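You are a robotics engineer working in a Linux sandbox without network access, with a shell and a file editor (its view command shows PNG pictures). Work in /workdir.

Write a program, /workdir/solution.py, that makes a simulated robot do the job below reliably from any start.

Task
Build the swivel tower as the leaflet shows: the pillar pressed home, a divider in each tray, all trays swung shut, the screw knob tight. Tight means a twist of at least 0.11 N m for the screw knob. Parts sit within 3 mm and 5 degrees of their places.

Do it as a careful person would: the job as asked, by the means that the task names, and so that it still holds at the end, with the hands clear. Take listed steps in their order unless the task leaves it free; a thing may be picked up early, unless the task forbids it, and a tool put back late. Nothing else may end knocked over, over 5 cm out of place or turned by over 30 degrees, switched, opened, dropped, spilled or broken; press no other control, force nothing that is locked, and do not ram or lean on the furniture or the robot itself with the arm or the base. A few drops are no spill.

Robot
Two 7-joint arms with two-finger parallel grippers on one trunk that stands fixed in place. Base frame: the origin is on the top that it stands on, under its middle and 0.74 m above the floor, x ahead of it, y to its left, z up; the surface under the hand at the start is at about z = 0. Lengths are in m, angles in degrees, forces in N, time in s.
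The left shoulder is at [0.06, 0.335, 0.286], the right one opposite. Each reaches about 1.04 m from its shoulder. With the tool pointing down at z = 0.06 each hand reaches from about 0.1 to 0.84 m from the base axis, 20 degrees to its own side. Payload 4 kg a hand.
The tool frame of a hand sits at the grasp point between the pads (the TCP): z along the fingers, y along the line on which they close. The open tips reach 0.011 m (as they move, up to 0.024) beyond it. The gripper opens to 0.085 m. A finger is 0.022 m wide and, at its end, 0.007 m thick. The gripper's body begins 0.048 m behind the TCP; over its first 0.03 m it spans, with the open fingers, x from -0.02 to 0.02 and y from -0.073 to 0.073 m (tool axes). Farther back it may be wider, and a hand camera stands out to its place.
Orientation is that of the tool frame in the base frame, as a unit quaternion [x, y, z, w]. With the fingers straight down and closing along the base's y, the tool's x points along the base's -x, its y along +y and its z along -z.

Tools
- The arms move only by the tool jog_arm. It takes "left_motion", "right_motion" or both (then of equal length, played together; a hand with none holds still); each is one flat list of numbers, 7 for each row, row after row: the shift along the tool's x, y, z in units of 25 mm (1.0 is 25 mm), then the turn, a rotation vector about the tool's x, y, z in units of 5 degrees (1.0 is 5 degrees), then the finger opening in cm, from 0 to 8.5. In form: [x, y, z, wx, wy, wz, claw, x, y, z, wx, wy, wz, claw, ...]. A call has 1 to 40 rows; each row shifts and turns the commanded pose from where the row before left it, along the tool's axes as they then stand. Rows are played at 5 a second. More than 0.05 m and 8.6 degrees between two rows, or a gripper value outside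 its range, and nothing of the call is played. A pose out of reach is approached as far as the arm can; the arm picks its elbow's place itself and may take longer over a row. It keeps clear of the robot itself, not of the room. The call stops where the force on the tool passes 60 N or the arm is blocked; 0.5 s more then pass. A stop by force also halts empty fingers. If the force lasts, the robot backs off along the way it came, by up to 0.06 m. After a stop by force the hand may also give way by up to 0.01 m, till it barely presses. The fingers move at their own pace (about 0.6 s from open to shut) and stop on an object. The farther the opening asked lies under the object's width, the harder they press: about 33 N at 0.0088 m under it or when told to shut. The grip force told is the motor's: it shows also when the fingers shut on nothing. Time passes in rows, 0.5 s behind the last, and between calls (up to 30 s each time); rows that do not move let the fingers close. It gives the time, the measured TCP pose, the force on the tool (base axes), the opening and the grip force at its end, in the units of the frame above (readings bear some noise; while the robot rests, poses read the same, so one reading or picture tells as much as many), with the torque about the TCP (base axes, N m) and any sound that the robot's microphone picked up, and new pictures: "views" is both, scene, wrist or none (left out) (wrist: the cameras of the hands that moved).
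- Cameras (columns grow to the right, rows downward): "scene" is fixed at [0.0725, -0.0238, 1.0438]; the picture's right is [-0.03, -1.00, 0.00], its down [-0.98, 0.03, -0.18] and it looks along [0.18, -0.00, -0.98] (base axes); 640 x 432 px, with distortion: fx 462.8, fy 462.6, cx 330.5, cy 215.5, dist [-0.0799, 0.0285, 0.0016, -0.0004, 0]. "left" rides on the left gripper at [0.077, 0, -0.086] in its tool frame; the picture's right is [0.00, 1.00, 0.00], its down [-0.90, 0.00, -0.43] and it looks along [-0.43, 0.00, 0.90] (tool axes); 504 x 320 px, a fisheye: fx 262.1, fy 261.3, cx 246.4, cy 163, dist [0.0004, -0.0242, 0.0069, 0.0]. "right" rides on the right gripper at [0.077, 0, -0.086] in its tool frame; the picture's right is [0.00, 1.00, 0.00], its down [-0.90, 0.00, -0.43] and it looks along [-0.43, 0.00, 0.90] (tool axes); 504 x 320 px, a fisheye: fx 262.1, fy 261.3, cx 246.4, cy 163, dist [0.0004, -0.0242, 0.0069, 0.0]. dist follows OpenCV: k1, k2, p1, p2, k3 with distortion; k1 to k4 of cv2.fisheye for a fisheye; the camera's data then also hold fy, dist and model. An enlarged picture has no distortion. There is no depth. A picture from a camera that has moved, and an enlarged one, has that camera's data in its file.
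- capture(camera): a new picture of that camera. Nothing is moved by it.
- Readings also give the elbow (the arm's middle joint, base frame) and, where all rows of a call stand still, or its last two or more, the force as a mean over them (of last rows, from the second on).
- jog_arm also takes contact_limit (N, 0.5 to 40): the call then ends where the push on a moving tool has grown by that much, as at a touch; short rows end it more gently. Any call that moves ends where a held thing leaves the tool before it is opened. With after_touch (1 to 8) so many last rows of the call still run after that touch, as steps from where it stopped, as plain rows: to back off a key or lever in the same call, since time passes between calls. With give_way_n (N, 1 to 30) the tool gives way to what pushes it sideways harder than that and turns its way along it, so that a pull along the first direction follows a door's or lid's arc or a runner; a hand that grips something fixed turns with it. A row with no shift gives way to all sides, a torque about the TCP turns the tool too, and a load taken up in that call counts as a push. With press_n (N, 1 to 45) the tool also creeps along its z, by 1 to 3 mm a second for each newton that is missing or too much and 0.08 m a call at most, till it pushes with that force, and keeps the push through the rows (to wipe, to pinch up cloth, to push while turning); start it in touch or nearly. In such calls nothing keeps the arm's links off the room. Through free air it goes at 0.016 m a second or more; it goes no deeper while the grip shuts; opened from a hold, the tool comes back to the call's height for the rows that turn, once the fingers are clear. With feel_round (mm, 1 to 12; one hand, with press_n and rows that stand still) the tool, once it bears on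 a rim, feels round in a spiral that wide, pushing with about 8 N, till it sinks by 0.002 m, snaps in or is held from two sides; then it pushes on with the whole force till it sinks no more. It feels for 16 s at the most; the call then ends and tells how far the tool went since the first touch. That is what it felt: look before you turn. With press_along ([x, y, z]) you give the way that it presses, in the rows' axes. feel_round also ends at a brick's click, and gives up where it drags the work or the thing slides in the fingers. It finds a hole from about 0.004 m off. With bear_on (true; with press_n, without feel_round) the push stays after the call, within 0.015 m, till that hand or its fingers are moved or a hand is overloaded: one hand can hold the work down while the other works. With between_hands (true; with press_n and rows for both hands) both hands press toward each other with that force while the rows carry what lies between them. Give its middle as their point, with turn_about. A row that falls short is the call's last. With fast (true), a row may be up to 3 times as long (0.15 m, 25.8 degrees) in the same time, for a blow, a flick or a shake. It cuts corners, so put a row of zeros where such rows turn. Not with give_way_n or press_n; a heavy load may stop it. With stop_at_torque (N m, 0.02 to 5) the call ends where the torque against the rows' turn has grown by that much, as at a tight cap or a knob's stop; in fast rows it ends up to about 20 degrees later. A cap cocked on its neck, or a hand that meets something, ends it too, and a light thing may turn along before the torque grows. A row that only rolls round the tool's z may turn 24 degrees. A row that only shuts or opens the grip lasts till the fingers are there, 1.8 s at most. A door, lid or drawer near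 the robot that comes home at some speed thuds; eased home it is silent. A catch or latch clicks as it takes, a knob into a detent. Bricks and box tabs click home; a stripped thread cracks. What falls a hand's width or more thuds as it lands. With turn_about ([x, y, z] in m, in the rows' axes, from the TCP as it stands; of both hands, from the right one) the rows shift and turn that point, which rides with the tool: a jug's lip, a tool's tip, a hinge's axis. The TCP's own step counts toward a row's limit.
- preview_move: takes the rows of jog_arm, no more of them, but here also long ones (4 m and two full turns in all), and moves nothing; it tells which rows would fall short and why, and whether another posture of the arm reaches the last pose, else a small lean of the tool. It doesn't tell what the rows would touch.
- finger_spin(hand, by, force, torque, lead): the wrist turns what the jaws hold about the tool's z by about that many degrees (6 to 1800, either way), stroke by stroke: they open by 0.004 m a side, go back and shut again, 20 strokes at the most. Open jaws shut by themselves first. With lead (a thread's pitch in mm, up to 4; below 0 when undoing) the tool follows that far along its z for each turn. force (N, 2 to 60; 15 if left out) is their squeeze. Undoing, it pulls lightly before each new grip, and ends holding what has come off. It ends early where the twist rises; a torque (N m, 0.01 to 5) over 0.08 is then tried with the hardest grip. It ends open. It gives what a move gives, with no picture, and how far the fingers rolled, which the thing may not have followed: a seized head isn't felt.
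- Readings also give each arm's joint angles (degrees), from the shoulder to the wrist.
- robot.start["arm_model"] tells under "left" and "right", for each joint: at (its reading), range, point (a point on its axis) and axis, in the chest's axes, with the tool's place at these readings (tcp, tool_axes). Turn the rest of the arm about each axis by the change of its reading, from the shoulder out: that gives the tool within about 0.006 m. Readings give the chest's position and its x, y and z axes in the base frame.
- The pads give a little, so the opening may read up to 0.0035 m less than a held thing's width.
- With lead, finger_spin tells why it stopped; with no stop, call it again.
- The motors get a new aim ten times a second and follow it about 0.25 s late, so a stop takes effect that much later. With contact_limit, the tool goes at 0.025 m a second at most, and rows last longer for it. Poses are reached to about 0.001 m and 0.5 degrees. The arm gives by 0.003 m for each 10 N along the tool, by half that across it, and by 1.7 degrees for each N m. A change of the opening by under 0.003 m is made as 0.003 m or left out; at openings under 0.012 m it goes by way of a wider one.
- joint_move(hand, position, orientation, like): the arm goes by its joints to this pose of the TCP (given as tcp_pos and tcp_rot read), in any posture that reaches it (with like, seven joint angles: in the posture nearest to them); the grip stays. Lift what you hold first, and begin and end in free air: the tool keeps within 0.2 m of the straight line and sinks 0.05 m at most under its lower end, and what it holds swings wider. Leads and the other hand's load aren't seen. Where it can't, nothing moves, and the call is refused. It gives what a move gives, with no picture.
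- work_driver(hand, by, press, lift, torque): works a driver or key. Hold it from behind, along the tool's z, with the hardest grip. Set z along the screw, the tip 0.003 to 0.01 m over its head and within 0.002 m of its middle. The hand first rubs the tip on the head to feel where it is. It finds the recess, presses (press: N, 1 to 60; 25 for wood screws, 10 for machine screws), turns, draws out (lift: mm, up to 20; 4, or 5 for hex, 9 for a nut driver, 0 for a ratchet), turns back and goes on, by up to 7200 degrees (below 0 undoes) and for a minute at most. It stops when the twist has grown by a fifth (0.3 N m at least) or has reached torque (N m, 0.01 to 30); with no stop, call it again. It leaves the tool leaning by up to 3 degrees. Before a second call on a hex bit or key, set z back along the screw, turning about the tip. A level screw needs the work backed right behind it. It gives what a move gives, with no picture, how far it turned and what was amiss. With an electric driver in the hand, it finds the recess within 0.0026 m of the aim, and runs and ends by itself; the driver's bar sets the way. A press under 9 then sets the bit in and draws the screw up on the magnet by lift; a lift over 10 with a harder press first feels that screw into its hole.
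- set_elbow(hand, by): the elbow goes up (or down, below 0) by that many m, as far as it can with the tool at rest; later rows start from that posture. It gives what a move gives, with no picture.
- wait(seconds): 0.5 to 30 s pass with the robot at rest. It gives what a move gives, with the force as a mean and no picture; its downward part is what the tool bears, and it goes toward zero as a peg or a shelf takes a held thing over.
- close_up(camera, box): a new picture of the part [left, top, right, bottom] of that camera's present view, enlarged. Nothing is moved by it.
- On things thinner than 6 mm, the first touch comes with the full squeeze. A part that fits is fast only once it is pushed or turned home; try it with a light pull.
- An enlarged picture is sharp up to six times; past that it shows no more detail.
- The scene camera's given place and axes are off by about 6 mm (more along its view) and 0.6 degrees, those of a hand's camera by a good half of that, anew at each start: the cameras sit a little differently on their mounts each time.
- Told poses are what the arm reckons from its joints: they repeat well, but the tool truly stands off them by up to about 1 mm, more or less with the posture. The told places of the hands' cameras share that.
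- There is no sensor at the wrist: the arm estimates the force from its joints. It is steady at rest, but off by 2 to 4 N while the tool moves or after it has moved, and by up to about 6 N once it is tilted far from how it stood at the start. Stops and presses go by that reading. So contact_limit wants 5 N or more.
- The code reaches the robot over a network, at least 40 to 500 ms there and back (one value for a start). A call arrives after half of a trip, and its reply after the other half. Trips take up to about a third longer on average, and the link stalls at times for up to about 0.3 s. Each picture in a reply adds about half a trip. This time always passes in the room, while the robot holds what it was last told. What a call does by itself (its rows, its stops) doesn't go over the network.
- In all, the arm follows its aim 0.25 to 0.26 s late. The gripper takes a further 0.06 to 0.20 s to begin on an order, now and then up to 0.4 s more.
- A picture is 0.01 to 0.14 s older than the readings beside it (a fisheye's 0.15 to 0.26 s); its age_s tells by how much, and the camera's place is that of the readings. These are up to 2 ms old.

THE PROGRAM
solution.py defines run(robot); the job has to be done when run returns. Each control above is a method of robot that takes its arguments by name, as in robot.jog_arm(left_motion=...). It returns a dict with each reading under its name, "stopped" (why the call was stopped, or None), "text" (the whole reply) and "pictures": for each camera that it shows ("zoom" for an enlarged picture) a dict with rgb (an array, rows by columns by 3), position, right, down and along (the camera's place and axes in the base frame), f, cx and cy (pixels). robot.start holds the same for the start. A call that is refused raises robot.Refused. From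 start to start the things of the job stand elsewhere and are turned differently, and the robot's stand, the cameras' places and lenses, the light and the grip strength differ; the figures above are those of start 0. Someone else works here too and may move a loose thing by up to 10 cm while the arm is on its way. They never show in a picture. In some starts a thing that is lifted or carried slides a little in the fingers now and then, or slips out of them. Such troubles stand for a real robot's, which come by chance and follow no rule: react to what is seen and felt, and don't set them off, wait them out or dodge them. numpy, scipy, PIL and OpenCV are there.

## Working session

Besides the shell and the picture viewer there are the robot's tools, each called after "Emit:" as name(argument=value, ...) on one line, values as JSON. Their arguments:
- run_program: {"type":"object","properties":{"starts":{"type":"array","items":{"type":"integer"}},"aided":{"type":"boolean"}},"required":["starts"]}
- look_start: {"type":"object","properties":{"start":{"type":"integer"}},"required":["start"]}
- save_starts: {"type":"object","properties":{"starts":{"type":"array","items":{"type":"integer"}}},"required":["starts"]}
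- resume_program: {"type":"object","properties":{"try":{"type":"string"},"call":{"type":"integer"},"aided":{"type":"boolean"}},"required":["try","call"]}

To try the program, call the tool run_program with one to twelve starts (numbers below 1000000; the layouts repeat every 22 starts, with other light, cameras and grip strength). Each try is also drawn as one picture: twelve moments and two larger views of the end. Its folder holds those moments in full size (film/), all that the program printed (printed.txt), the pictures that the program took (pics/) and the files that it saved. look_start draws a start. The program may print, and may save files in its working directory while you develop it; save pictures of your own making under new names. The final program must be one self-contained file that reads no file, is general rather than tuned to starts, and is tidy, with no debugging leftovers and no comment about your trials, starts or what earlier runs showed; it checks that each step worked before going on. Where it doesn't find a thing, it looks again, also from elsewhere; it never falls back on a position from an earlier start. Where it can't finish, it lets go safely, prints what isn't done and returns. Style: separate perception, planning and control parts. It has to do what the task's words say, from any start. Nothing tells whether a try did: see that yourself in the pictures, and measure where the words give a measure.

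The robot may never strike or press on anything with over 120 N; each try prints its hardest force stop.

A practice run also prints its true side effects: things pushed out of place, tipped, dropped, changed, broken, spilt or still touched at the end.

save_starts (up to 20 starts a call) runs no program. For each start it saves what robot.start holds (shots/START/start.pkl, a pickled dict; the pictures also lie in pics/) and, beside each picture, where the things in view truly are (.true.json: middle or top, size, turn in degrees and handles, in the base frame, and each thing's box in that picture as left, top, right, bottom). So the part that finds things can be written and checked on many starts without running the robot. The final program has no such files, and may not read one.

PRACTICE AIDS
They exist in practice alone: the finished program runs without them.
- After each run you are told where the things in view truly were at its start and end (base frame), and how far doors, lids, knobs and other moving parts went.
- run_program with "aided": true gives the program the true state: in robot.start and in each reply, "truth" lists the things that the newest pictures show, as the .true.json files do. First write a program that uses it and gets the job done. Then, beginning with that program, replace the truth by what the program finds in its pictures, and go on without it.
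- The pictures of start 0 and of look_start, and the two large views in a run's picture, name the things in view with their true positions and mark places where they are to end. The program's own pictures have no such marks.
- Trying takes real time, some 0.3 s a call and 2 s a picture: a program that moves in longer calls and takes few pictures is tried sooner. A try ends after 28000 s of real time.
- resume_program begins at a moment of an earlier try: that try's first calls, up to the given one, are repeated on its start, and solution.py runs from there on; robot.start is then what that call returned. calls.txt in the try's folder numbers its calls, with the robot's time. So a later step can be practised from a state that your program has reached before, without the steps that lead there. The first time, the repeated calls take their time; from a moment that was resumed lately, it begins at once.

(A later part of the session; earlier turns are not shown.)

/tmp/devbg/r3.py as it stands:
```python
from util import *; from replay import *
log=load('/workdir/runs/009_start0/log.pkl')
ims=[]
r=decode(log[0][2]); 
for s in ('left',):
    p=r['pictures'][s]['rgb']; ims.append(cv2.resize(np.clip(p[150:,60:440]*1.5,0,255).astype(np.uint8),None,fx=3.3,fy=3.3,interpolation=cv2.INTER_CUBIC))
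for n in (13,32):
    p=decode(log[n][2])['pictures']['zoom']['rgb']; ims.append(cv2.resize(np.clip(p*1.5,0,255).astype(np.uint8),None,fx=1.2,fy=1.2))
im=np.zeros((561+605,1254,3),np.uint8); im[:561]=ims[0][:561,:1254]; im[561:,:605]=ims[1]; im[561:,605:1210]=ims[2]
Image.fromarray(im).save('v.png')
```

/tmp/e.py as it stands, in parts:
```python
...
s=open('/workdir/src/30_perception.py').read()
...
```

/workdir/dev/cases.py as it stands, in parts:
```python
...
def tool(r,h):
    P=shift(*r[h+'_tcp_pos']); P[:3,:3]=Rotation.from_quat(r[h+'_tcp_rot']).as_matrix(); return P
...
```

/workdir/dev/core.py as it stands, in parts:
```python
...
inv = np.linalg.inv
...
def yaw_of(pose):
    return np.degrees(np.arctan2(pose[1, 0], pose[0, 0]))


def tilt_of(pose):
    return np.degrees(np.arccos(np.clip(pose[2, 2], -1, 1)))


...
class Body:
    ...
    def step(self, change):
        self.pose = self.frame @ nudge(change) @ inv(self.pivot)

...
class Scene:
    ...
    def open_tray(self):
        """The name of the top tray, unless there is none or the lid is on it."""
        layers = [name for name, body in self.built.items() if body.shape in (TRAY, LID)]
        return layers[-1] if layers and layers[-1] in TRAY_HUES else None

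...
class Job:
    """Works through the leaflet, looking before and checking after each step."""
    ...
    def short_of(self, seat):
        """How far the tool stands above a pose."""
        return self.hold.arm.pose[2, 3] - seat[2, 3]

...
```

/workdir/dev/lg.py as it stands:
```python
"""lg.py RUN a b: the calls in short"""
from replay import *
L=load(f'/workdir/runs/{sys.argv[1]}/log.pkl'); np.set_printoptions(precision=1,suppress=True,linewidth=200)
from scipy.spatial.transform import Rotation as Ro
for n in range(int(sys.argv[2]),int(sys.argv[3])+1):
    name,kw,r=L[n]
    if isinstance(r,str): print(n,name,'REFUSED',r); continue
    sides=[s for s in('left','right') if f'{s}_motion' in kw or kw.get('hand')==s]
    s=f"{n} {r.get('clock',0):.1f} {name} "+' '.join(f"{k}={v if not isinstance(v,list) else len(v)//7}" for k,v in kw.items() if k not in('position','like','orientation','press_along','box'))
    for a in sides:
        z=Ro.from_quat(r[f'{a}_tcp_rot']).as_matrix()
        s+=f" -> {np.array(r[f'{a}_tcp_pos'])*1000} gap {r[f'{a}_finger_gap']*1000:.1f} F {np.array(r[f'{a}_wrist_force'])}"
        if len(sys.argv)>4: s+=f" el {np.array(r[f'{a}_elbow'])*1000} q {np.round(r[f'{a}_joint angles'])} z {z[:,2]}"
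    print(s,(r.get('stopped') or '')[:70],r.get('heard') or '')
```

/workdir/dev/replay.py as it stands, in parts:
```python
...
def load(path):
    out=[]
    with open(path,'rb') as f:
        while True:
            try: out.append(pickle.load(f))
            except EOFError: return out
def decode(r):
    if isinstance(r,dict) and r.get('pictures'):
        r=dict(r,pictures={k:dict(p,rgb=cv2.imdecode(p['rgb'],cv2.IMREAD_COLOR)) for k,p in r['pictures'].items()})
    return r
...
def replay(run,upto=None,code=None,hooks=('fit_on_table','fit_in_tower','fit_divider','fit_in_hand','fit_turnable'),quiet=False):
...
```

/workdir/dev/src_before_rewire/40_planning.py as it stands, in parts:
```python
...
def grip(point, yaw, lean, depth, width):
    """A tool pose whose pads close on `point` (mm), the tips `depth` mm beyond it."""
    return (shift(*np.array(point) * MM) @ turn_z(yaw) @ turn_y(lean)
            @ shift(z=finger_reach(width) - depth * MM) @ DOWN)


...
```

```bash
cd /workdir; sed -n 1,330p src/40_planning*
```

```text
# ======================================================================================
# Planning
# ======================================================================================

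@dataclass(eq=False)
class Grip:
    """A way to hold a part."""
    pose: np.ndarray    # of the tool, in the part's frame
    width: float        # the opening that holds the part
    opening: float      # the opening that goes round it
    cost: float

    @property
    def lean(self):
        """How far the tool leans when the part is upright."""
        return 180 - tilt_of(self.pose)


@dataclass(eq=False)
class Kind:
    """A kind of part: its shape and the ways to hold it."""
    shape: Shape
    grips: list                 # those in which it can be fitted
    spare: list                 # those that only serve to set it upright after a fall
    turns: tuple = (0,)         # turns about its z that leave it the same
    leeway: float = 2.5 * MM    # how far from its seat it may be seen to sit


@dataclass
class Step:
    """A step of the leaflet: a part, its seat in the tower, and the height where it enters."""
    name: str
    kind: Kind
    seat: np.ndarray
    entry: float

    @property
    def lift(self):
        """How far above its seat the part is clear of the tower."""
        return self.entry - self.seat[2, 3] + 7 * MM


def pinch(at, lean, depth, width, room, cost=0.0):
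    """A grip that closes along the y of a frame, with the tips `depth` beyond its origin.

    The tool comes down along the frame's z, leaning toward its x.  The depth, the part's width
    and the room beside each open finger are in millimetres.
    """
    pose = at @ turn_y(lean) @ shift(z=finger_reach(width * MM) - depth * MM) @ DOWN
    return Grip(pose, width * MM, (width + 2 * room) * MM, cost)


def spot_at(x, y, z):
    return shift(x * MM, y * MM, z * MM)


def both_ways(grips):
    """Grips with the camera on either side."""
    return [replace(grip, pose=grip.pose @ turn_z(roll)) for grip in grips for roll in (0, 180)]


def round_grips(height, depth, width, room, leans, cost=0):
    """Grips from all sides on something round that stands on the part's axis."""
    return both_ways(pinch(spot_at(0, 0, height) @ turn_z(yaw), lean, depth, width, room,
                           cost + min(lean / 25, 2))
                     for lean in leans for yaw in range(0, 360 if lean % 180 else 180, 15))


def wall_grips():
    """Grips on a tray's wall, clear of its ribs, its handle and its sleeve.

    The best are upright and let the camera look down on the sleeve.
    """
    grips = both_ways(pinch(turn_z(angle - 90) @ spot_at(0, 39.4, 17), lean, 7, 4.5, 6.75)
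                      for angle in (-62, -49, -36, 35, 50, 130, 145, 216, 229, 242)
                      for lean in (0, 12, -12, 24, -24, 35, -35))
    return [replace(grip, cost=grip.lean / 25 + 2 * max(-grip.pose[2, 0], 0)
                    + ((inv(grip.pose) @ ROD)[0, 3] < -0.015)) for grip in grips]


def edge_grips():
    """Grips on a divider's top edge; those that lean keep the knuckles off the rod."""
    ways = ((0, 11.5, 0), (16, 11.5, 6), (13, 11.8, 12), (10, 12.7, 17), (6, 14, 24), (0, 15, 30))
    return both_ways(pinch(spot_at(side * offset, 0, height), side * lean, 0, 3, 5.5,
                           lean / 40 + offset / 40)
                     for offset, height, lean in ways for side in (1, -1))


def fallen_divider_grips():
    """Grips across a divider that lies flat, and on its faces from the ends and from below."""
    across = [pinch(spot_at(x, 0, 10) @ turn_x(side * 90), lean, 2 - abs(lean) / 7, 20, 6,
                    abs(lean) / 15 + (24 - abs(x)) / 20)
              for x in (24, -24, 12, -12, 0) for side in (1, -1) for lean in (0, 18, -18)]
    ends = [pinch(spot_at(side * 28, 0, 10), side * lean, 4, 3, 5.5, 0.5)
            for side in (1, -1) for lean in (55, 90, 125, 155)]
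    below = [pinch(spot_at(x, 0, 8), 180, 0, 3, 5.5, 1) for x in (22, -22, 0)]
    return both_ways(across + ends + below)


def face_grips(radius, height, thickness, angles):
    """Grips on both faces of a disc, from its rim."""
    return both_ways(pinch(turn_z(angle) @ spot_at(radius, 0, height) @ turn_y(90) @ turn_z(90),
                           0, 0, thickness, 6, 1) for angle in angles)


def ear_grips(at, depth, width, leans):
    """Grips across something round that stands out from a disc at a frame's x."""
    return both_ways(pinch(at, lean, depth, width, 6, 1.5) for lean in leans)


ANY_TURN = tuple(range(0, 360, 15))
PILLAR_KIND = Kind(
    PILLAR, round_grips(103, 12, 16, 12, (0, 15, 28)),
    round_grips(100, 1, 16, 8, (45, 58)) + round_grips(85, 3, 16, 8, (58,))
    + round_grips(64, 5, 16, 8, (90, 115)) + round_grips(30, 5, 16, 8, (90, 125, 180)),
    ANY_TURN, 8 * MM)
TRAY_KIND = Kind(
    TRAY, wall_grips(),
    face_grips(26, 12, 24, (-60, -30, 0, 30, 150, 180, 210, 240))
    + ear_grips(spot_at(0, 55, 11) @ turn_z(90), 2, 19, (55, 90, 120, 150, 180)),
    leeway=5 * MM)
DIVIDER_KIND = Kind(DIVIDER, edge_grips(), fallen_divider_grips(), (0, 180), 4 * MM)
LID_KIND = Kind(
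    LID, round_grips(18, 8, 17, 9.5, (0,)) + round_grips(19, 4, 17, 9.5, (18, 32)),
    round_grips(20, 0, 17, 8, (52,)) + face_grips(27, 3.5, 7, (-120, -90, -60, -30, 0, 30, 135))
    + ear_grips(spot_at(0, 55, 5) @ turn_z(90), 2, 25, (90, 120, 150, 180))
    + ear_grips(spot_at(-53, 0, 5) @ turn_z(180), 2, 22, (90, 120, 150, 180)))
KNOB_KIND = Kind(
    KNOB, round_grips(15, 7, 28, 8, (0,)),
    round_grips(15, 5, 28, 8, (18, 33)) + round_grips(14, 2, 28, 7, (45, 57))
    + round_grips(5, 0, 18, 7, (180,)) + round_grips(14, 3, 28, 6, (90, 125, 155), cost=2),
    ANY_TURN, 9 * MM)
TURNING_GRIP = KNOB_KIND.grips[0]


def leaflet():
    """The steps of the leaflet, in their order."""
    steps = [Step("pillar", PILLAR_KIND, PEG @ shift(z=FOOT_TOP), PEG_TOP)]
    for level, tray in enumerate(TRAY_HUES):
        base = FOOT_TOP + level * TRAY_HEIGHT
        steps += [Step(tray, TRAY_KIND, shift(z=base), STUD_TOP),
                  Step(f"divider of the {tray}", DIVIDER_KIND, shift(z=base + TRAY_FLOOR),
                       base + TRAY_HEIGHT)]
    return steps + [Step("lid", LID_KIND, shift(z=LID_SEAT), STUD_TOP),
                    Step("knob", KNOB_KIND, ROD @ shift(z=THREAD_START), STUD_TOP)]


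class Chain:
    """The kinematics of one arm."""
    WRIST = 0.3095
    LEAST_ROOM = np.radians([5, 4, 5, 3, 5, 3, 6])    # what each joint keeps from its ends

    def __init__(self, model, chest):
        self.zero, self.limits = np.radians(model["at"]), np.radians(model["range"])
        self.limits[4] = np.radians([-110, 110])    # farther round, the wrist would flip over
        self.refused = []                           # joints that the robot would not swing to
        self.points = place(chest, model["point"])
        self.axes = unit(np.array(model["axis"]) @ chest[:3, :3].T)
        tool = shift(*model["tcp"])
        tool[:3, :3] = Rotation.from_matrix(np.array(model["tool_axes"]).T).as_matrix()
        self.tool = chest @ tool
        self.base, self.shoulder = shift(*self.points[0, :2]), self.points[1]
        self.upper = norm(self.points[3] - self.points[1])
        self.fore = norm(self.points[5] - self.points[3])

    def forward(self, joints):
        """The tool's pose, the Jacobian and the elbow's place."""
        rotation, offset, points, axes = np.eye(3), np.zeros(3), [], []
        for point, axis, angle in zip(self.points, self.axes, joints - self.zero):
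            points.append(rotation @ point + offset)
            axes.append(rotation @ axis)
            rotation = rotation @ cv2.Rodrigues(axis * angle)[0]
            offset = points[-1] - rotation @ point
        pose = shift(*offset)
        pose[:3, :3] = rotation
        pose = pose @ self.tool
        return pose, np.c_[np.cross(axes, pose[:3, 3] - points), axes].T, points[3]

    def solve(self, joints, pose, free=1.0, rounds=6):
        """The nearest joints that reach a pose, moving only the free ones, and the elbow's place."""
        for _ in range(rounds):
            now, jacobian, elbow = self.forward(joints)
            jacobian = jacobian * free
            turned = cv2.Rodrigues(pose[:3, :3] @ now[:3, :3].T)[0].ravel()
            error = np.r_[pose[:3, 3] - now[:3, 3], turned]
            step = jacobian.T @ np.linalg.solve(jacobian @ jacobian.T + 1e-5 * np.eye(6), error)
            joints = joints + step / max(1, 2 * abs(step).max())
            if norm(error) < 0.01:
                return joints, elbow
        return None, None

    def follow(self, joints, poses):
        """The joints along a path, moved as little as can be, as the arm does it.

        Returns the last joints and the elbow's places, or None if a joint nears its end.
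        """
        least, elbows = np.minimum(self.LEAST_ROOM, self.room(joints) - 0.01), []
        for pose in poses:
            joints, elbow = self.solve(joints, pose)
            if joints is None or (self.room(joints) < least).any():
                return None
            elbows.append(elbow)
        return joints, np.array(elbows)

    def natural(self, pose, swivel):
        """The joints that reach a pose with the elbow up and the third at `swivel`, or None."""
        joints = np.radians([0, 15, swivel, 90, 0, 75, 0])
        have, want = (complex(*(self.wrist(tool) - self.shoulder)[:2])
                      for tool in (self.forward(joints)[0], pose))
        joints[0] = np.angle(want / have) * np.sign(self.axes[0, 2])
        tool, jacobian, _ = self.forward(joints)
        joints[6] = np.radians(yaw_of(inv(tool) @ pose)) * np.sign(jacobian[3:, 6] @ tool[:3, 2])
        joints = self.solve(joints, pose, np.arange(7) != 2, 20)[0]
        if joints is None:
            return None
        joints = np.radians(wrap(np.degrees(joints)))
        return joints if (self.room(joints) > self.LEAST_ROOM).all() else None

    def room(self, joints):
        return np.minimum(joints - self.limits[:, 0], self.limits[:, 1] - joints)

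    def wrist(self, pose):
        return pose[:3, 3] - self.WRIST * pose[:3, 2]

    def forearm(self, pose):
        """The direction of the forearm with the elbow up."""
        out = self.wrist(pose) - self.shoulder
        length = norm(out)
        along = np.clip((length ** 2 + self.fore ** 2 - self.upper ** 2) / (2 * length),
                        -self.fore, self.fore)
        under = unit(out * out[2] - [0, 0, length ** 2])
        return (out / length * along + under * np.sqrt(self.fore ** 2 - along ** 2)) / self.fore

    def elbow(self, pose):
        return self.wrist(pose) - self.fore * self.forearm(pose)

    def roll(self, pose):
        """About the angle of the last joint for a pose: 180 with the camera toward the base."""
        x, y, _ = self.forearm(pose) @ pose[:3, :3]
        return np.degrees(np.arctan2(-y, x))

    def upright(self, point, roll):
        """The pose that points straight down at a point with the given roll."""
        pose = shift(*point) @ DOWN
        return pose @ turn_z(roll - self.roll(pose))

    def is_easy(self, joints):
        """Whether the elbow is still near its highest place and the shoulder is not wound up."""
        pose, _, elbow = self.forward(joints)
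        out = unit(self.wrist(pose) - self.shoulder)
        aside = unit(np.cross([0, 0, 1], out)) @ (elbow - self.shoulder)
        return abs(aside) < 0.17 and abs(joints[2]) < np.radians(80)

    def strain(self, pose):
        """How awkward a pose is with the elbow up: 0 is easy, inf is out of reach."""
        out = self.wrist(pose) - self.shoulder
        length = norm(out)
        if not 0.252 < length < self.upper + self.fore - 0.018:
            return np.inf
        forearm, side = self.forearm(pose), unit(np.cross([0, 0, 1], out))
        ahead, aside, under = np.array([forearm, side, np.cross(side, forearm)]) @ pose[:3, 2]
        bend, twist = np.degrees(np.arctan2([np.hypot(aside, under), abs(aside)], [ahead, under]))
        over = np.maximum([(0.29 - length) / 0.04, (length - 0.66) / 0.05, (bend - 98) / 12,
                           (32 - bend) / 14, (twist - 70) / 20, (abs(self.roll(pose)) - 140) / 25], 0)
        return np.inf if bend > 113 or twist > 105 else float((over ** 2).sum())

    def balls(self, poses, elbows):
        """Balls (x, y, z, radius) that hold the arm and its hand at each pose of a path."""
        poses, share = np.array(poses), np.linspace(0.2, 1, 5)[:, None, None]
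        wrists = poses[:, :3, 3] - self.WRIST * poses[:, :3, 2]
        links = np.vstack([self.shoulder + share * (elbows - self.shoulder),
                           elbows + share * (wrists - elbows)]).reshape(-1, 3)
        hand = np.vstack([place(pose, HAND_BALLS[:, :3]) for pose in poses])
        return np.vstack([np.c_[links, np.full(len(links), 0.05)],
                          np.c_[hand, np.tile(HAND_BALLS[:, 3], len(poses))]])


HAND_BALLS = np.array([(0, 0, -250, 50), (0, 0, -195, 48), (0, 0, -135, 45), (55, 22, -158, 35),
                       (55, -22, -158, 35), (80, 0, -105, 27), (-38, 0, -105, 28), (0, 0, -80, 35),
                       (0, 48, -68, 28), (0, -48, -68, 28), (0, 0, -30, 32), (0, 0, 5, 22)]) * MM


def ball_gap(first, second):
    return (cdist(first[:, :3], second[:, :3]) - first[:, 3:] - second[:, 3]).min()


def glide(start, end, step=0.048, angle=8.3, extra_roll=0, pivot=None):
    """Poses from one pose to another: in a straight line, or in an arc round `pivot`."""
    axis = np.cross(start[:3, 2], end[:3, 2])
    swing = unit(axis) * np.arctan2(norm(axis), start[:3, 2] @ end[:3, 2])
    roll = yaw_of(inv(turn(swing) @ start) @ end) + extra_roll
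    a, b = start[:3, 3], end[:3, 3]
    length = norm(b - a)
    if pivot is not None:
        first, last = complex(*a[:2] - pivot), complex(*b[:2] - pivot)
        length = np.hypot(abs(np.log(last / first)) * max(abs(first), abs(last)), b[2] - a[2])
    count = int(np.ceil(max(1, length / step, np.hypot(roll, np.degrees(norm(swing))) / angle)))
    poses = []
    for t in np.arange(1, count + 1) / count:
        pose = turn(swing * t) @ start @ turn_z(roll * t)
        pose[:3, 3] = a + (b - a) * t
        if pivot is not None:
            spot = first * (last / first) ** t
            pose[:2, 3] = pivot + [spot.real, spot.imag]
        poses.append(pose)
    return poses


def raised(pose, height):
    """The pose, lifted to at least that height."""
    return shift(z=max(height - pose[2, 3], 0)) @ pose


def climb(start, end):
    """The poses straight up or down from one pose to another; none if they are the same."""
    return glide(start, end) if abs(end[2, 3] - start[2, 3]) > 1e-6 else []


@dataclass
class Route:
    """A way for an arm, the joints at its end and the room that it sweeps.

    A leg is a list of poses for the tool, or one pose with the joints to swing to.
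    """
    legs: list
    joints: np.ndarray
    balls: np.ndarray
```

```bash
cd /workdir/dev; pkill -f fuzz.py; for s in 56 67 72 59; do echo == $s; grep -v '^stroke' ../runs/031_start$s/printed.txt | head -20; ls ../runs/031_start$s; done; sed -n 1,200p replay.py
```

```text
== 56
lid: the fingers closed to 0.0 mm
lid: it met something above its place
The tower is built.
calls.txt
film
film.png
log.pkl
pics
printed.txt
solution.py
== 67
lid: it met something above its place
The tower is built.
calls.txt
film
film.png
log.pkl
pics
printed.txt
solution.py
== 72
lid: it met something above its place
The tower is built.
calls.txt
film
film.png
log.pkl
pics
printed.txt
solution.py
== 59
divider of the red tray: the right arm fell short: stopped in row 4 (right hand): the held thing left the tool; the commanded pose is now the measured one
knob: it did not go onto its thread
The tower is built.
calls.txt
film
film.png
log.pkl
pics
printed.txt
solution.py
"""replay(run) -> events: every fit with its views, the call number and the truth."""
import sys, pickle, copy, importlib.util, io, contextlib
sys.path.insert(0,'/workdir/dev')
import cv2, numpy as np
class End(BaseException): pass
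def load(path):
    out=[]
    with open(path,'rb') as f:
        while True:
            try: out.append(pickle.load(f))
            except EOFError: return out
def decode(r):
    if isinstance(r,dict) and r.get('pictures'):
        r=dict(r,pictures={k:dict(p,rgb=cv2.imdecode(p['rgb'],cv2.IMREAD_COLOR)) for k,p in r['pictures'].items()})
    return r
class Fake:
    class Refused(Exception): pass
    def __init__(s,log,upto=None):
        s.log,s.n,s.upto=log,0,upto or len(log)-1; s.start=decode(log[0][2]); s.truth=log[0][2].get('truth',[])
    def __getattr__(s,name):
        def call(**kw):
            s.n+=1
            if s.n>s.upto: raise End('end')
            was,_,r=s.log[s.n]
            if was!=name: raise End(f'diverged at {s.n}: {was} != {name}')
            if isinstance(r,str): raise s.Refused(r)
            s.truth=r.get('truth',s.truth); return decode(r)
        return call
def module(path):
    spec=importlib.util.spec_from_file_location('sol',path); m=importlib.util.module_from_spec(spec); sys.modules['sol']=m; spec.loader.exec_module(m); return m
def replay(run,upto=None,code=None,hooks=('fit_on_table','fit_in_tower','fit_divider','fit_in_hand','fit_turnable'),quiet=False):
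    m=module(code or f'/workdir/runs/{run}/solution.py'); robot=Fake(load(f'/workdir/runs/{run}/log.pkl'),upto); events=[]; depth=[0]
    def wrap(name):
        f=getattr(m,name)
        def g(body,views,*a,**k):
            before=body.pose.copy(); depth[0]+=1
            solids=a[0] if a else []
            try: res=f(body,views,*a,**k)
            finally: depth[0]-=1
            if depth[0]==0:
                vs=views if isinstance(views,list) else [views]
                vs=[copy.copy(v) for v in vs]
                for v in vs: v.cover=list(v.cover)
                events.append(dict(fn=name,n=robot.n,caller=sys._getframe(1).f_code.co_name,before=before,body=copy.copy(body),views=vs,solids=list(solids),res=res,truth=robot.truth,args=a))
            return res
        setattr(m,name,g)
    for h in hooks:
        if hasattr(m,h): wrap(h)
    m.print=lambda *a,**k: (quiet or print(f'[{robot.n}]',*a))
    if getattr(m,'SNAP',None): m._Rec=lambda r,p=None:r; job=m._job(robot)
    else: job=m.Job(robot)
    robot._n=0; robot._save=lambda *a:None
    try: m._go(job) if hasattr(m,'_go') else job.run()
    except End as e: quiet or print(e)
    except (KeyError,RuntimeError) as e: print("Error",e)
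    return m,job,robot,events
```

```bash
cd /workdir/dev; export OMP_NUM_THREADS=1; cat > lid.py <<'E'
"""lid.py RUN: traces the lid's fitting"""
from replay import *; import replay as R
run=sys.argv[1]
mod=R.module; st={}
np.set_printoptions(precision=1,suppress=True,linewidth=200)
def module(path):
    m=mod(path)
    def P(p): return f"({p[0,3]*1000:.1f},{p[1,3]*1000:.1f},{p[2,3]*1000:.1f}) y{m.yaw_of(p):.1f} t{m.tilt_of(p):.1f}"
    f0=m.Job.has_tipped
    def has_tipped(s,step):
        g=s.measure_hold; res={}
        def mh(*a):
            r=g(*a); res['p']=r[0]; return r
        s.measure_hold=mh
        r=f0(s,step); del s.measure_hold
        p=res['p']
        if step.name=='lid' or r: print(f'[{s.robot.n}] tipped',step.name,r,p is not None and P(s.hold.tool@m.inv(s.hold.arm.pose)@p), 'in tower',p is not None and P(m.inv(s.scene.foot)@p))
        return r
    m.Job.has_tipped=has_tipped
    f1=m.Job.lower_lid
    def ll(s,step,seat):
        print(f'[{s.robot.n}] lower_lid lean {s.hold.grip.lean:.0f} tool in part',P(s.hold.tool),'planned',P(s.hold.grip.pose),'foot',P(s.scene.foot))
        try: f1(s,step,seat)
        finally: print(f'[{s.robot.n}] end',s.hold and s.short_of(seat)*1000)
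    m.Job.lower_lid=ll
    f2=m.Job.note
    def note(s,step,b):
        f2(s,step,b)
        print(f'[{s.robot.n}] note',step.name,P(m.inv(s.scene.foot)@b.pose),step.name in s.scene.built, 'tray',s.scene.open_tray() and P(s.scene.built[s.scene.open_tray()].pose))
    m.Job.note=note
    return m
R.module=module
m,job,robot,ev=replay(run,None,hooks=())
E
(python3 lid.py 031_start56 | grep -v stroke > /tmp/a.txt &) ; python3 lid.py 031_start67 | grep -v stroke > /tmp/b.txt; sleep 20; cat /tmp/a.txt /tmp/b.txt
```

```text
[29] note pillar (-49.6,-0.1,17.3) y-45.0 t0.1 True tray None
[50] note blue tray (-0.5,0.1,15.5) y-0.7 t0.4 True tray (-0.6,0.0,15.0) y-0.7 t0.0
[72] note divider of the blue tray (-1.6,0.1,18.0) y179.6 t0.0 True tray (-0.8,-0.1,15.0) y-0.6 t0.0
[96] note green tray (-0.0,-0.6,39.5) y0.3 t0.1 True tray (0.3,0.0,39.0) y0.3 t0.0
[116] note divider of the green tray (-0.8,0.2,41.8) y179.8 t0.0 True tray (-0.3,-0.1,39.0) y-0.2 t0.0
[136] note yellow tray (-0.1,-0.9,63.8) y0.4 t0.4 True tray (0.4,0.0,63.0) y0.4 t0.0
[155] note divider of the yellow tray (1.2,-0.7,66.0) y179.7 t0.0 True tray (1.5,-0.8,63.0) y0.1 t0.0
[176] note orange tray (0.3,0.2,87.7) y0.4 t0.3 True tray (0.3,0.0,87.0) y0.4 t0.0
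[195] note divider of the orange tray (0.4,0.1,89.5) y0.4 t0.0 True tray (0.4,0.2,87.0) y0.6 t0.0
[215] note red tray (-0.4,-0.1,111.7) y0.1 t0.3 True tray (0.1,0.0,111.0) y0.1 t0.0
[234] note divider of the red tray (0.7,0.3,113.5) y0.1 t0.0 True tray (-0.1,0.2,111.0) y-0.1 t0.0
[240] lid: the fingers closed to 0.0 mm
[260] lower_lid lean 0 tool in part (-1.8,-0.8,34.2) y-16.6 t178.3 planned (0.0,0.0,33.9) y-15.0 t180.0 foot (235.8,-81.4,0.1) y14.5 t0.0
[263] tipped lid True (-1.6,-0.3,-0.2) y-0.7 t4.0 in tower (-1.8,0.6,137.7) y-0.9 t4.2
[263] end 2.4314292323860953
[263] lid: it met something above its place
[270] lower_lid lean 0 tool in part (-2.6,0.2,34.2) y-16.0 t174.3 planned (0.0,0.0,33.9) y-15.0 t180.0 foot (234.9,-81.3,-0.4) y13.8 t0.0
[273] tipped lid False (-0.4,0.6,0.0) y-0.3 t0.7 in tower (-0.2,0.2,136.1) y-0.2 t0.9
[275] end None
[277] note lid (-0.3,0.5,135.2) y-0.0 t0.8 True tray None
[296] note knob (0.2,52.2,147.0) y135.0 t0.0 True tray None
[396] The tower is built.
[31] note pillar (-49.9,-0.5,16.2) y60.0 t0.2 True tray None
[65] note blue tray (-0.0,-0.0,16.1) y-0.1 t0.2 True tray (-0.1,0.0,15.0) y-0.1 t0.0
[86] note divider of the blue tray (-2.2,-0.2,18.0) y179.4 t0.0 True tray (-0.7,-0.2,15.0) y-0.0 t0.0
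[107] note green tray (-0.6,-0.6,39.7) y0.3 t0.5 True tray (0.2,0.0,39.0) y0.3 t0.0
[127] note divider of the green tray (-0.8,-0.2,41.8) y179.3 t0.0 True tray (-0.3,-0.5,39.0) y-0.3 t0.0
[148] note yellow tray (-1.0,-0.6,63.9) y-0.3 t0.5 True tray (-0.3,0.0,63.0) y-0.3 t0.0
[167] note divider of the yellow tray (-0.9,0.3,65.5) y179.5 t0.0 True tray (-0.4,-0.2,63.0) y-0.5 t0.0
[191] note orange tray (-0.4,-0.3,87.9) y0.1 t0.2 True tray (0.1,0.0,87.0) y0.1 t0.0
[211] note divider of the orange tray (-0.9,0.3,90.0) y-0.8 t0.0 True tray (-0.6,-0.0,87.0) y-0.6 t0.0
[232] note red tray (-0.3,0.6,111.3) y0.2 t0.6 True tray (0.2,0.0,111.0) y0.2 t0.0
[251] note divider of the red tray (-1.2,-0.2,113.8) y-0.5 t0.0 True tray (-0.7,-0.5,111.0) y-0.3 t0.0
[262] lower_lid lean 0 tool in part (-1.2,0.6,34.2) y44.3 t179.1 planned (0.0,0.0,33.9) y45.0 t180.0 foot (172.6,-100.5,0.9) y-12.5 t0.0
[265] tipped lid True (-1.2,-0.6,-0.7) y-0.1 t3.9 in tower (-0.5,-0.0,135.6) y-0.1 t4.0
[265] end 0.8213796165135456
[265] lid: it met something above its place
[272] lower_lid lean 0 tool in part (-2.1,0.4,33.8) y44.4 t175.7 planned (0.0,0.0,33.9) y45.0 t180.0 foot (173.0,-100.1,1.5) y-12.8 t0.0
[275] tipped lid False (-0.7,0.3,-0.1) y0.1 t0.7 in tower (0.2,-0.2,135.6) y0.2 t0.8
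[277] end None
[279] note lid (0.3,0.1,135.1) y-0.0 t0.6 True tray None
[298] note knob (-0.1,52.1,147.8) y-165.0 t0.0 True tray None
[402] The tower is built.
```

```bash
cd /workdir/dev; export OMP_NUM_THREADS=1; python3 lid.py 031_start59 | grep -v stroke; grep -c . ../runs/031_start59/calls.txt
```

```text
[31] note pillar (-49.6,-0.4,16.7) y120.0 t0.1 True tray None
[56] note blue tray (-1.1,-0.6,14.7) y-0.2 t0.3 True tray (-0.2,0.0,15.0) y-0.2 t0.0
[75] note divider of the blue tray (-1.4,0.5,18.0) y179.3 t0.0 True tray (-0.9,0.0,15.0) y-0.3 t0.0
[96] note green tray (1.5,-0.4,38.7) y1.9 t0.2 True tray (1.7,0.0,39.0) y1.9 t0.0
[116] note divider of the green tray (0.1,-1.0,42.0) y-178.9 t0.0 True tray (1.6,-1.0,39.0) y1.9 t0.0
[136] note yellow tray (-0.5,-1.1,63.3) y-0.0 t0.3 True tray (-0.0,0.0,63.0) y-0.0 t0.0
[155] note divider of the yellow tray (-1.7,-0.5,65.8) y179.6 t0.0 True tray (-0.7,-0.7,63.0) y-0.0 t0.0
[177] note orange tray (-0.2,-0.6,87.0) y0.0 t0.3 True tray (0.0,0.0,87.0) y0.0 t0.0
[196] note divider of the orange tray (-1.3,-0.2,89.5) y179.5 t0.0 True tray (-0.8,-0.5,87.0) y-0.1 t0.0
[217] note red tray (-0.5,0.4,111.2) y0.0 t0.2 True tray (0.0,0.0,111.0) y0.0 t0.0
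[224] divider of the red tray: the right arm fell short: stopped in row 4 (right hand): the held thing left the tool; the commanded pose is now the measured one
[240] note divider of the red tray (271.8,241.7,7.2) y91.3 t0.0 False tray (0.0,0.0,111.0) y0.0 t0.0
[260] note divider of the red tray (-1.1,-0.1,113.8) y179.5 t0.0 True tray (-0.9,0.2,111.0) y-0.3 t0.0
[272] lower_lid lean 0 tool in part (0.6,0.2,34.6) y165.1 t179.7 planned (0.0,0.0,33.9) y165.0 t180.0 foot (244.6,239.9,0.2) y-91.0 t0.0
[275] tipped lid False (-0.1,0.2,0.3) y-0.1 t0.1 in tower (-0.1,0.5,135.4) y-0.1 t0.1
[277] end None
[279] note lid (-0.3,0.1,135.4) y-0.1 t0.4 True tray None
[294] knob: it did not go onto its thread
[309] note knob (-0.3,52.1,147.3) y45.0 t0.0 True tray None
[392] The tower is built.
393
```

View /workdir/runs/031_start59/film.png

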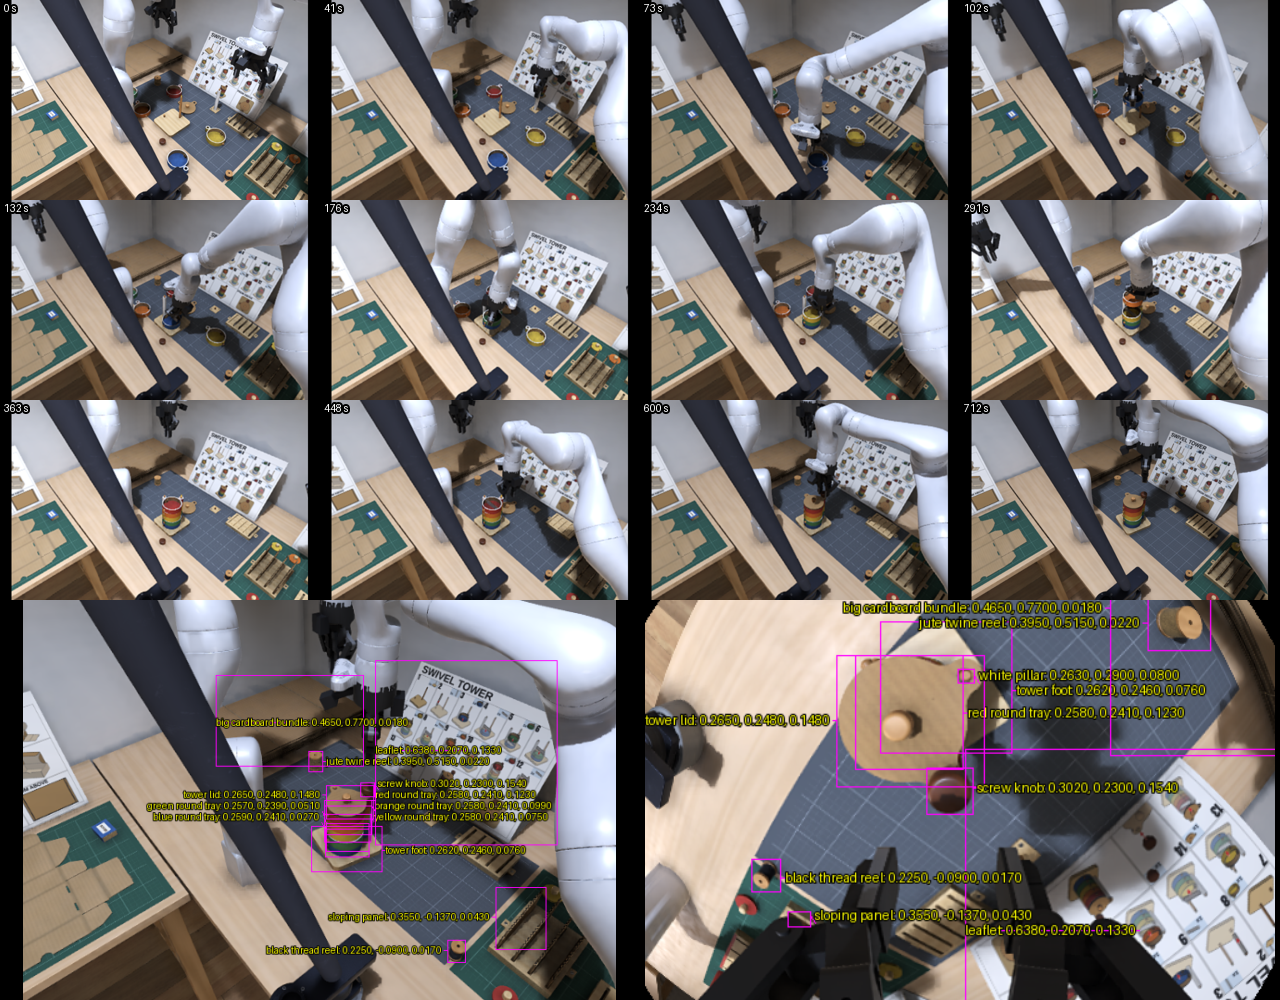

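```bash
cd /workdir/dev; export OMP_NUM_THREADS=1; python3 lg.py 031_start59 84 116; cat > ang.py <<'E'
"""ang.py RUN...: trays' seen opening after each step"""
from replay import *; import replay as R
mod=R.module
def module(path):
    m=mod(path)
    f2=m.Job.note
    def note(s,step,b):
        f2(s,step,b)
        t=s.scene.open_tray()
        if t and step.name in s.scene.built: out.append(f"{m.yaw_of(s.scene.built[t].pose):.1f}"+(' |' if 'div' in step.name else ''))
    m.Job.note=note
    return m
R.module=module
for run in sys.argv[1:]:
    out=[]
    replay(run,330,hooks=(),quiet=True); print(run,' '.join(out),flush=True)
E
ls ../runs | grep -c 029
```

```text
84 164.4 jog_arm left_motion=30 -> [159.5 231.2 210.1] gap 4.5 F [ 0.1  0.5 -3. ]  
85 0.0 capture camera=left  
86 166.4 jog_arm left_motion=5 -> [212.2 219.4 194.9] gap 4.5 F [-0.7 -1.  -0.5]  
87 0.0 close_up camera=left  
88 168.1 jog_arm left_motion=2 -> [214.7 212.6 189.6] gap 4.5 F [-0.7 -1.4 -0.4]  
89 170.8 jog_arm left_motion=10 contact_limit=7 -> [214.5 212.3 159.9] gap 4.5 F [ 0.7 -0.4 -2.3]  
90 0.0 close_up camera=left  
91 175.5 jog_arm left_motion=18 contact_limit=7 -> [214.6 212.3  73.4] gap 4.5 F [-1.9  1.   0.6]  
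92 177.0 jog_arm left_motion=5 contact_limit=7 -> [213.8 215.   73.7] gap 4.5 F [-0.2  2.9  0.6] stopped in row 4 (left hand): the force on the tool changed by as much 
93 178.0 jog_arm left_motion=1 -> [213.8 214.6  72.1] gap 14.1 F [-0.4  1.4  0.4]  
94 179.4 jog_arm left_motion=4 -> [214.1 214.8 102.6] gap 14.1 F [-0.8  0.  -0.8]  
95 180.9 jog_arm left_motion=4 -> [213.4 214.7 196.4] gap 14.1 F [-0.6 -0.5 -1.1]  
96 0.0 close_up camera=left  
97 185.2 jog_arm left_motion=14 -> [202.1 572.9 319.6] gap 14.1 F [-2.6  0.5 -2.3]  
98 187.5 jog_arm right_motion=8 -> [461.   41.6 104.7] gap 14.7 F [-1.9 -1.2  2.2]  
99 0.0 close_up camera=right  
100 188.8 jog_arm right_motion=2 -> [462.3  41.8  66. ] gap 14.7 F [0.  1.2 1.5]  
101 190.4 jog_arm right_motion=5 contact_limit=7 -> [462.2  42.1  43.8] gap 14.7 F [ 1.6 -0.7  3.4]  
102 191.6 jog_arm right_motion=1 -> [462.3  41.7  43.9] gap 3.2 F [ 0.8 -1.6  2.5]  
103 193.0 jog_arm right_motion=4 contact_limit=7 -> [462.   42.   59.9] gap 3.2 F [-0.5  0.2  0.3]  
104 194.2 jog_arm right_motion=3 -> [462.6  42.4  90.4] gap 3.2 F [-0.5 -2.4  1.2]  
105 197.6 jog_arm right_motion=13 -> [246.4 184.8 214.3] gap 3.2 F [ 1.1 -1.6  0.9]  
106 0.0 capture camera=right  
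107 199.6 jog_arm right_motion=5 -> [244.2 219.7 109.2] gap 3.2 F [-3.2 -1.1  3.3]  
108 0.0 close_up camera=right  
109 201.4 jog_arm right_motion=2 -> [245.3 219.8 106.2] gap 3.2 F [-0.8 -0.1  3.4]  
110 204.7 jog_arm right_motion=13 contact_limit=7 -> [245.3 218.3  77.8] gap 3.2 F [ 2.5 -1.8  4.7]  
111 0.0 close_up camera=right  
112 206.5 jog_arm right_motion=3 contact_limit=7 -> [244.6 221.2  78.3] gap 3.2 F [-1.  -1.   2.8]  
113 208.0 jog_arm right_motion=1 -> [245.4 222.2  78.4] gap 12.2 F [ 0.6 -0.9  3.1]  
114 209.4 jog_arm right_motion=4 -> [244.8 221.3 108.6] gap 12.2 F [-0.6 -0.3  0.5]  
115 210.9 jog_arm right_motion=4 -> [244.8 221.6 197.2] gap 12.2 F [-0.1  0.2  1.9]  
116 0.0 close_up camera=right  
12
```

```bash
cd /workdir/dev; export OMP_NUM_THREADS=1; (python3 ang.py $(ls ../runs | grep '^029') > /tmp/ang1.txt 2>&1 &) ; timeout 560 python3 ang.py $(ls ../runs | grep '^031') > /tmp/ang2.txt 2>&1; cat /tmp/ang1.txt /tmp/ang2.txt
```

```text
029_start44 -0.2 -0.0 | -0.5 -0.5 | -0.2 0.3 | -0.5 -0.4 | 0.1 -0.2 |
029_start45 -0.0 -0.1 | 0.1 0.1 | 0.8 -0.7 | -0.4 -0.8 | 0.1 -0.3 |
029_start46 -0.1 0.1 | 0.8 0.5 | 2.2 0.2 | 0.4
029_start47 0.5 -0.1 | 0.6 0.0 | -0.3 -0.4 | 0.1 -0.2 | 0.4 -0.4 |
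029_start48 -0.3 -0.2 | -0.4 0.2 | -0.1 0.2 | 0.2 0.3 | 0.0 0.0 |
029_start49 0.2 0.3 | -0.3 -0.1 | -0.4 -0.8 | 0.5 0.2 | 0.2 -0.0 |
031_start56 -0.7 -0.6 | 0.3 -0.2 | 0.4 0.1 | 0.4 0.6 | 0.1 -0.1 |
031_start58 0.4 0.1 | -0.4 -0.3 | 0.1 -0.5 | -0.1 -0.5 | 0.4 -0.2 |
031_start59 -0.2 -0.3 | 1.9 1.9 | -0.0 -0.0 | 0.0 -0.1 | 0.0 -0.3 |
031_start61 -0.3 -0.3 | 0.1 -0.1 | -0.4 -0.3 | -0.1 -0.5 | 0.2 -0.4 |
031_start66 -0.5 -0.5 | -0.6 -0.6 | -0.1 -0.7 | -0.1 -0.6 | 0.3 -0.0 |
031_start67 -0.1 -0.0 | 0.3 -0.3 | -0.3 -0.5 | 0.1 -0.6 | 0.2 -0.3 |
031_start68 -0.1 -0.4 | -0.6 -0.2 | 0.3 0.0 | 0.3 -0.3 | -0.4 -0.5 |
031_start69 -0.2 0.0 | -0.3 -0.4 | -0.3 -0.4 | -0.1 -0.2 | 0.6 -0.0 |
031_start70 0.3 -0.5 | -0.0 0.6 | 0.2 -0.1 | 0.2 -0.0 | -0.8 -0.2 |
031_start71 -0.4 -0.1 | -0.1 -0.3 | -0.6 0.0 | 0.1 -0.3 | -0.2 -0.3 |
```

```bash
cd /workdir/dev; export OMP_NUM_THREADS=1; pkill -f ang.py; cat r3.py | head -30; python3 - <<'E'
from replay import *
L=load('/workdir/runs/031_start59/log.pkl')
ims=[]
for n in (90,96,108,111,116,127):
    name,kw,r=L[n]; r=decode(r)
    if not r.get('pictures'): print(n,name); continue
    p=list(r['pictures'].values())[0]['rgb']; s=520/max(p.shape[:2]); p=cv2.resize(p,None,fx=s,fy=s)
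    c=np.zeros((520,520,3),np.uint8); c[:p.shape[0],:p.shape[1]]=p[...,::-1]; cv2.putText(c,str(n),(5,20),0,0.7,(255,255,255),2); ims.append(c)
while len(ims)<6: ims.append(np.zeros((520,520,3),np.uint8))
cv2.imwrite('v.png',np.vstack([np.hstack(ims[:3]),np.hstack(ims[3:6])]))
E
```

```text
"""r3.py RUN calls: the pictures of those calls with the tower and the held part as believed just after"""
from util import *; from replay import *; import replay as R
run=sys.argv[1]; calls=eval(sys.argv[2]); ims=[]; st={}
mod=R.module; F=R.Fake
def module(path):
    m=mod(path); v0=m.Arm.view; i0=m.Job.__init__
    def init(s,r): i0(s,r); st['job']=s
    def view(s,p):
        v=v0(s,p); st['v']=(st['job'].robot.n,v); return v
    m.Arm.view=view; m.Job.__init__=init; st['m']=m
    return m
class Fake(F):
    def __getattr__(s,name):
        f=F.__getattr__(s,name)
        def call(**kw):
            if s.n in calls and st['v'][0]==s.n:
                job=st['job']; v=st['v'][1]; B=[job.scene.tower()]+([job.hold.body] if job.hold else [])+list(job.scene.loose.values())
                v=copy.copy(v); ims.append(overlay(v,B,[],scale=1.25,crop=None,label=f'n{s.n}'))
                print(s.n,'foot',(job.scene.foot[:3,3]/MM).round(1),round(yaw_of(job.scene.foot),1),{k[:6]:(round(yaw_of(b.pose),1),(b.pose[:3,3]/MM).round(1).tolist()) for k,b in list(job.scene.built.items())[-1:]},job.hold and (step_between(job.hold.grip.pose,job.hold.tool)/in_metres([1]*6)).round(1))
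            return f(**kw)
        return call
R.module=module; R.Fake=Fake
replay(run,max(calls)+1,quiet=True,hooks=())
save(ims,int(sys.argv[3]) if len(sys.argv)>3 else 3)
```

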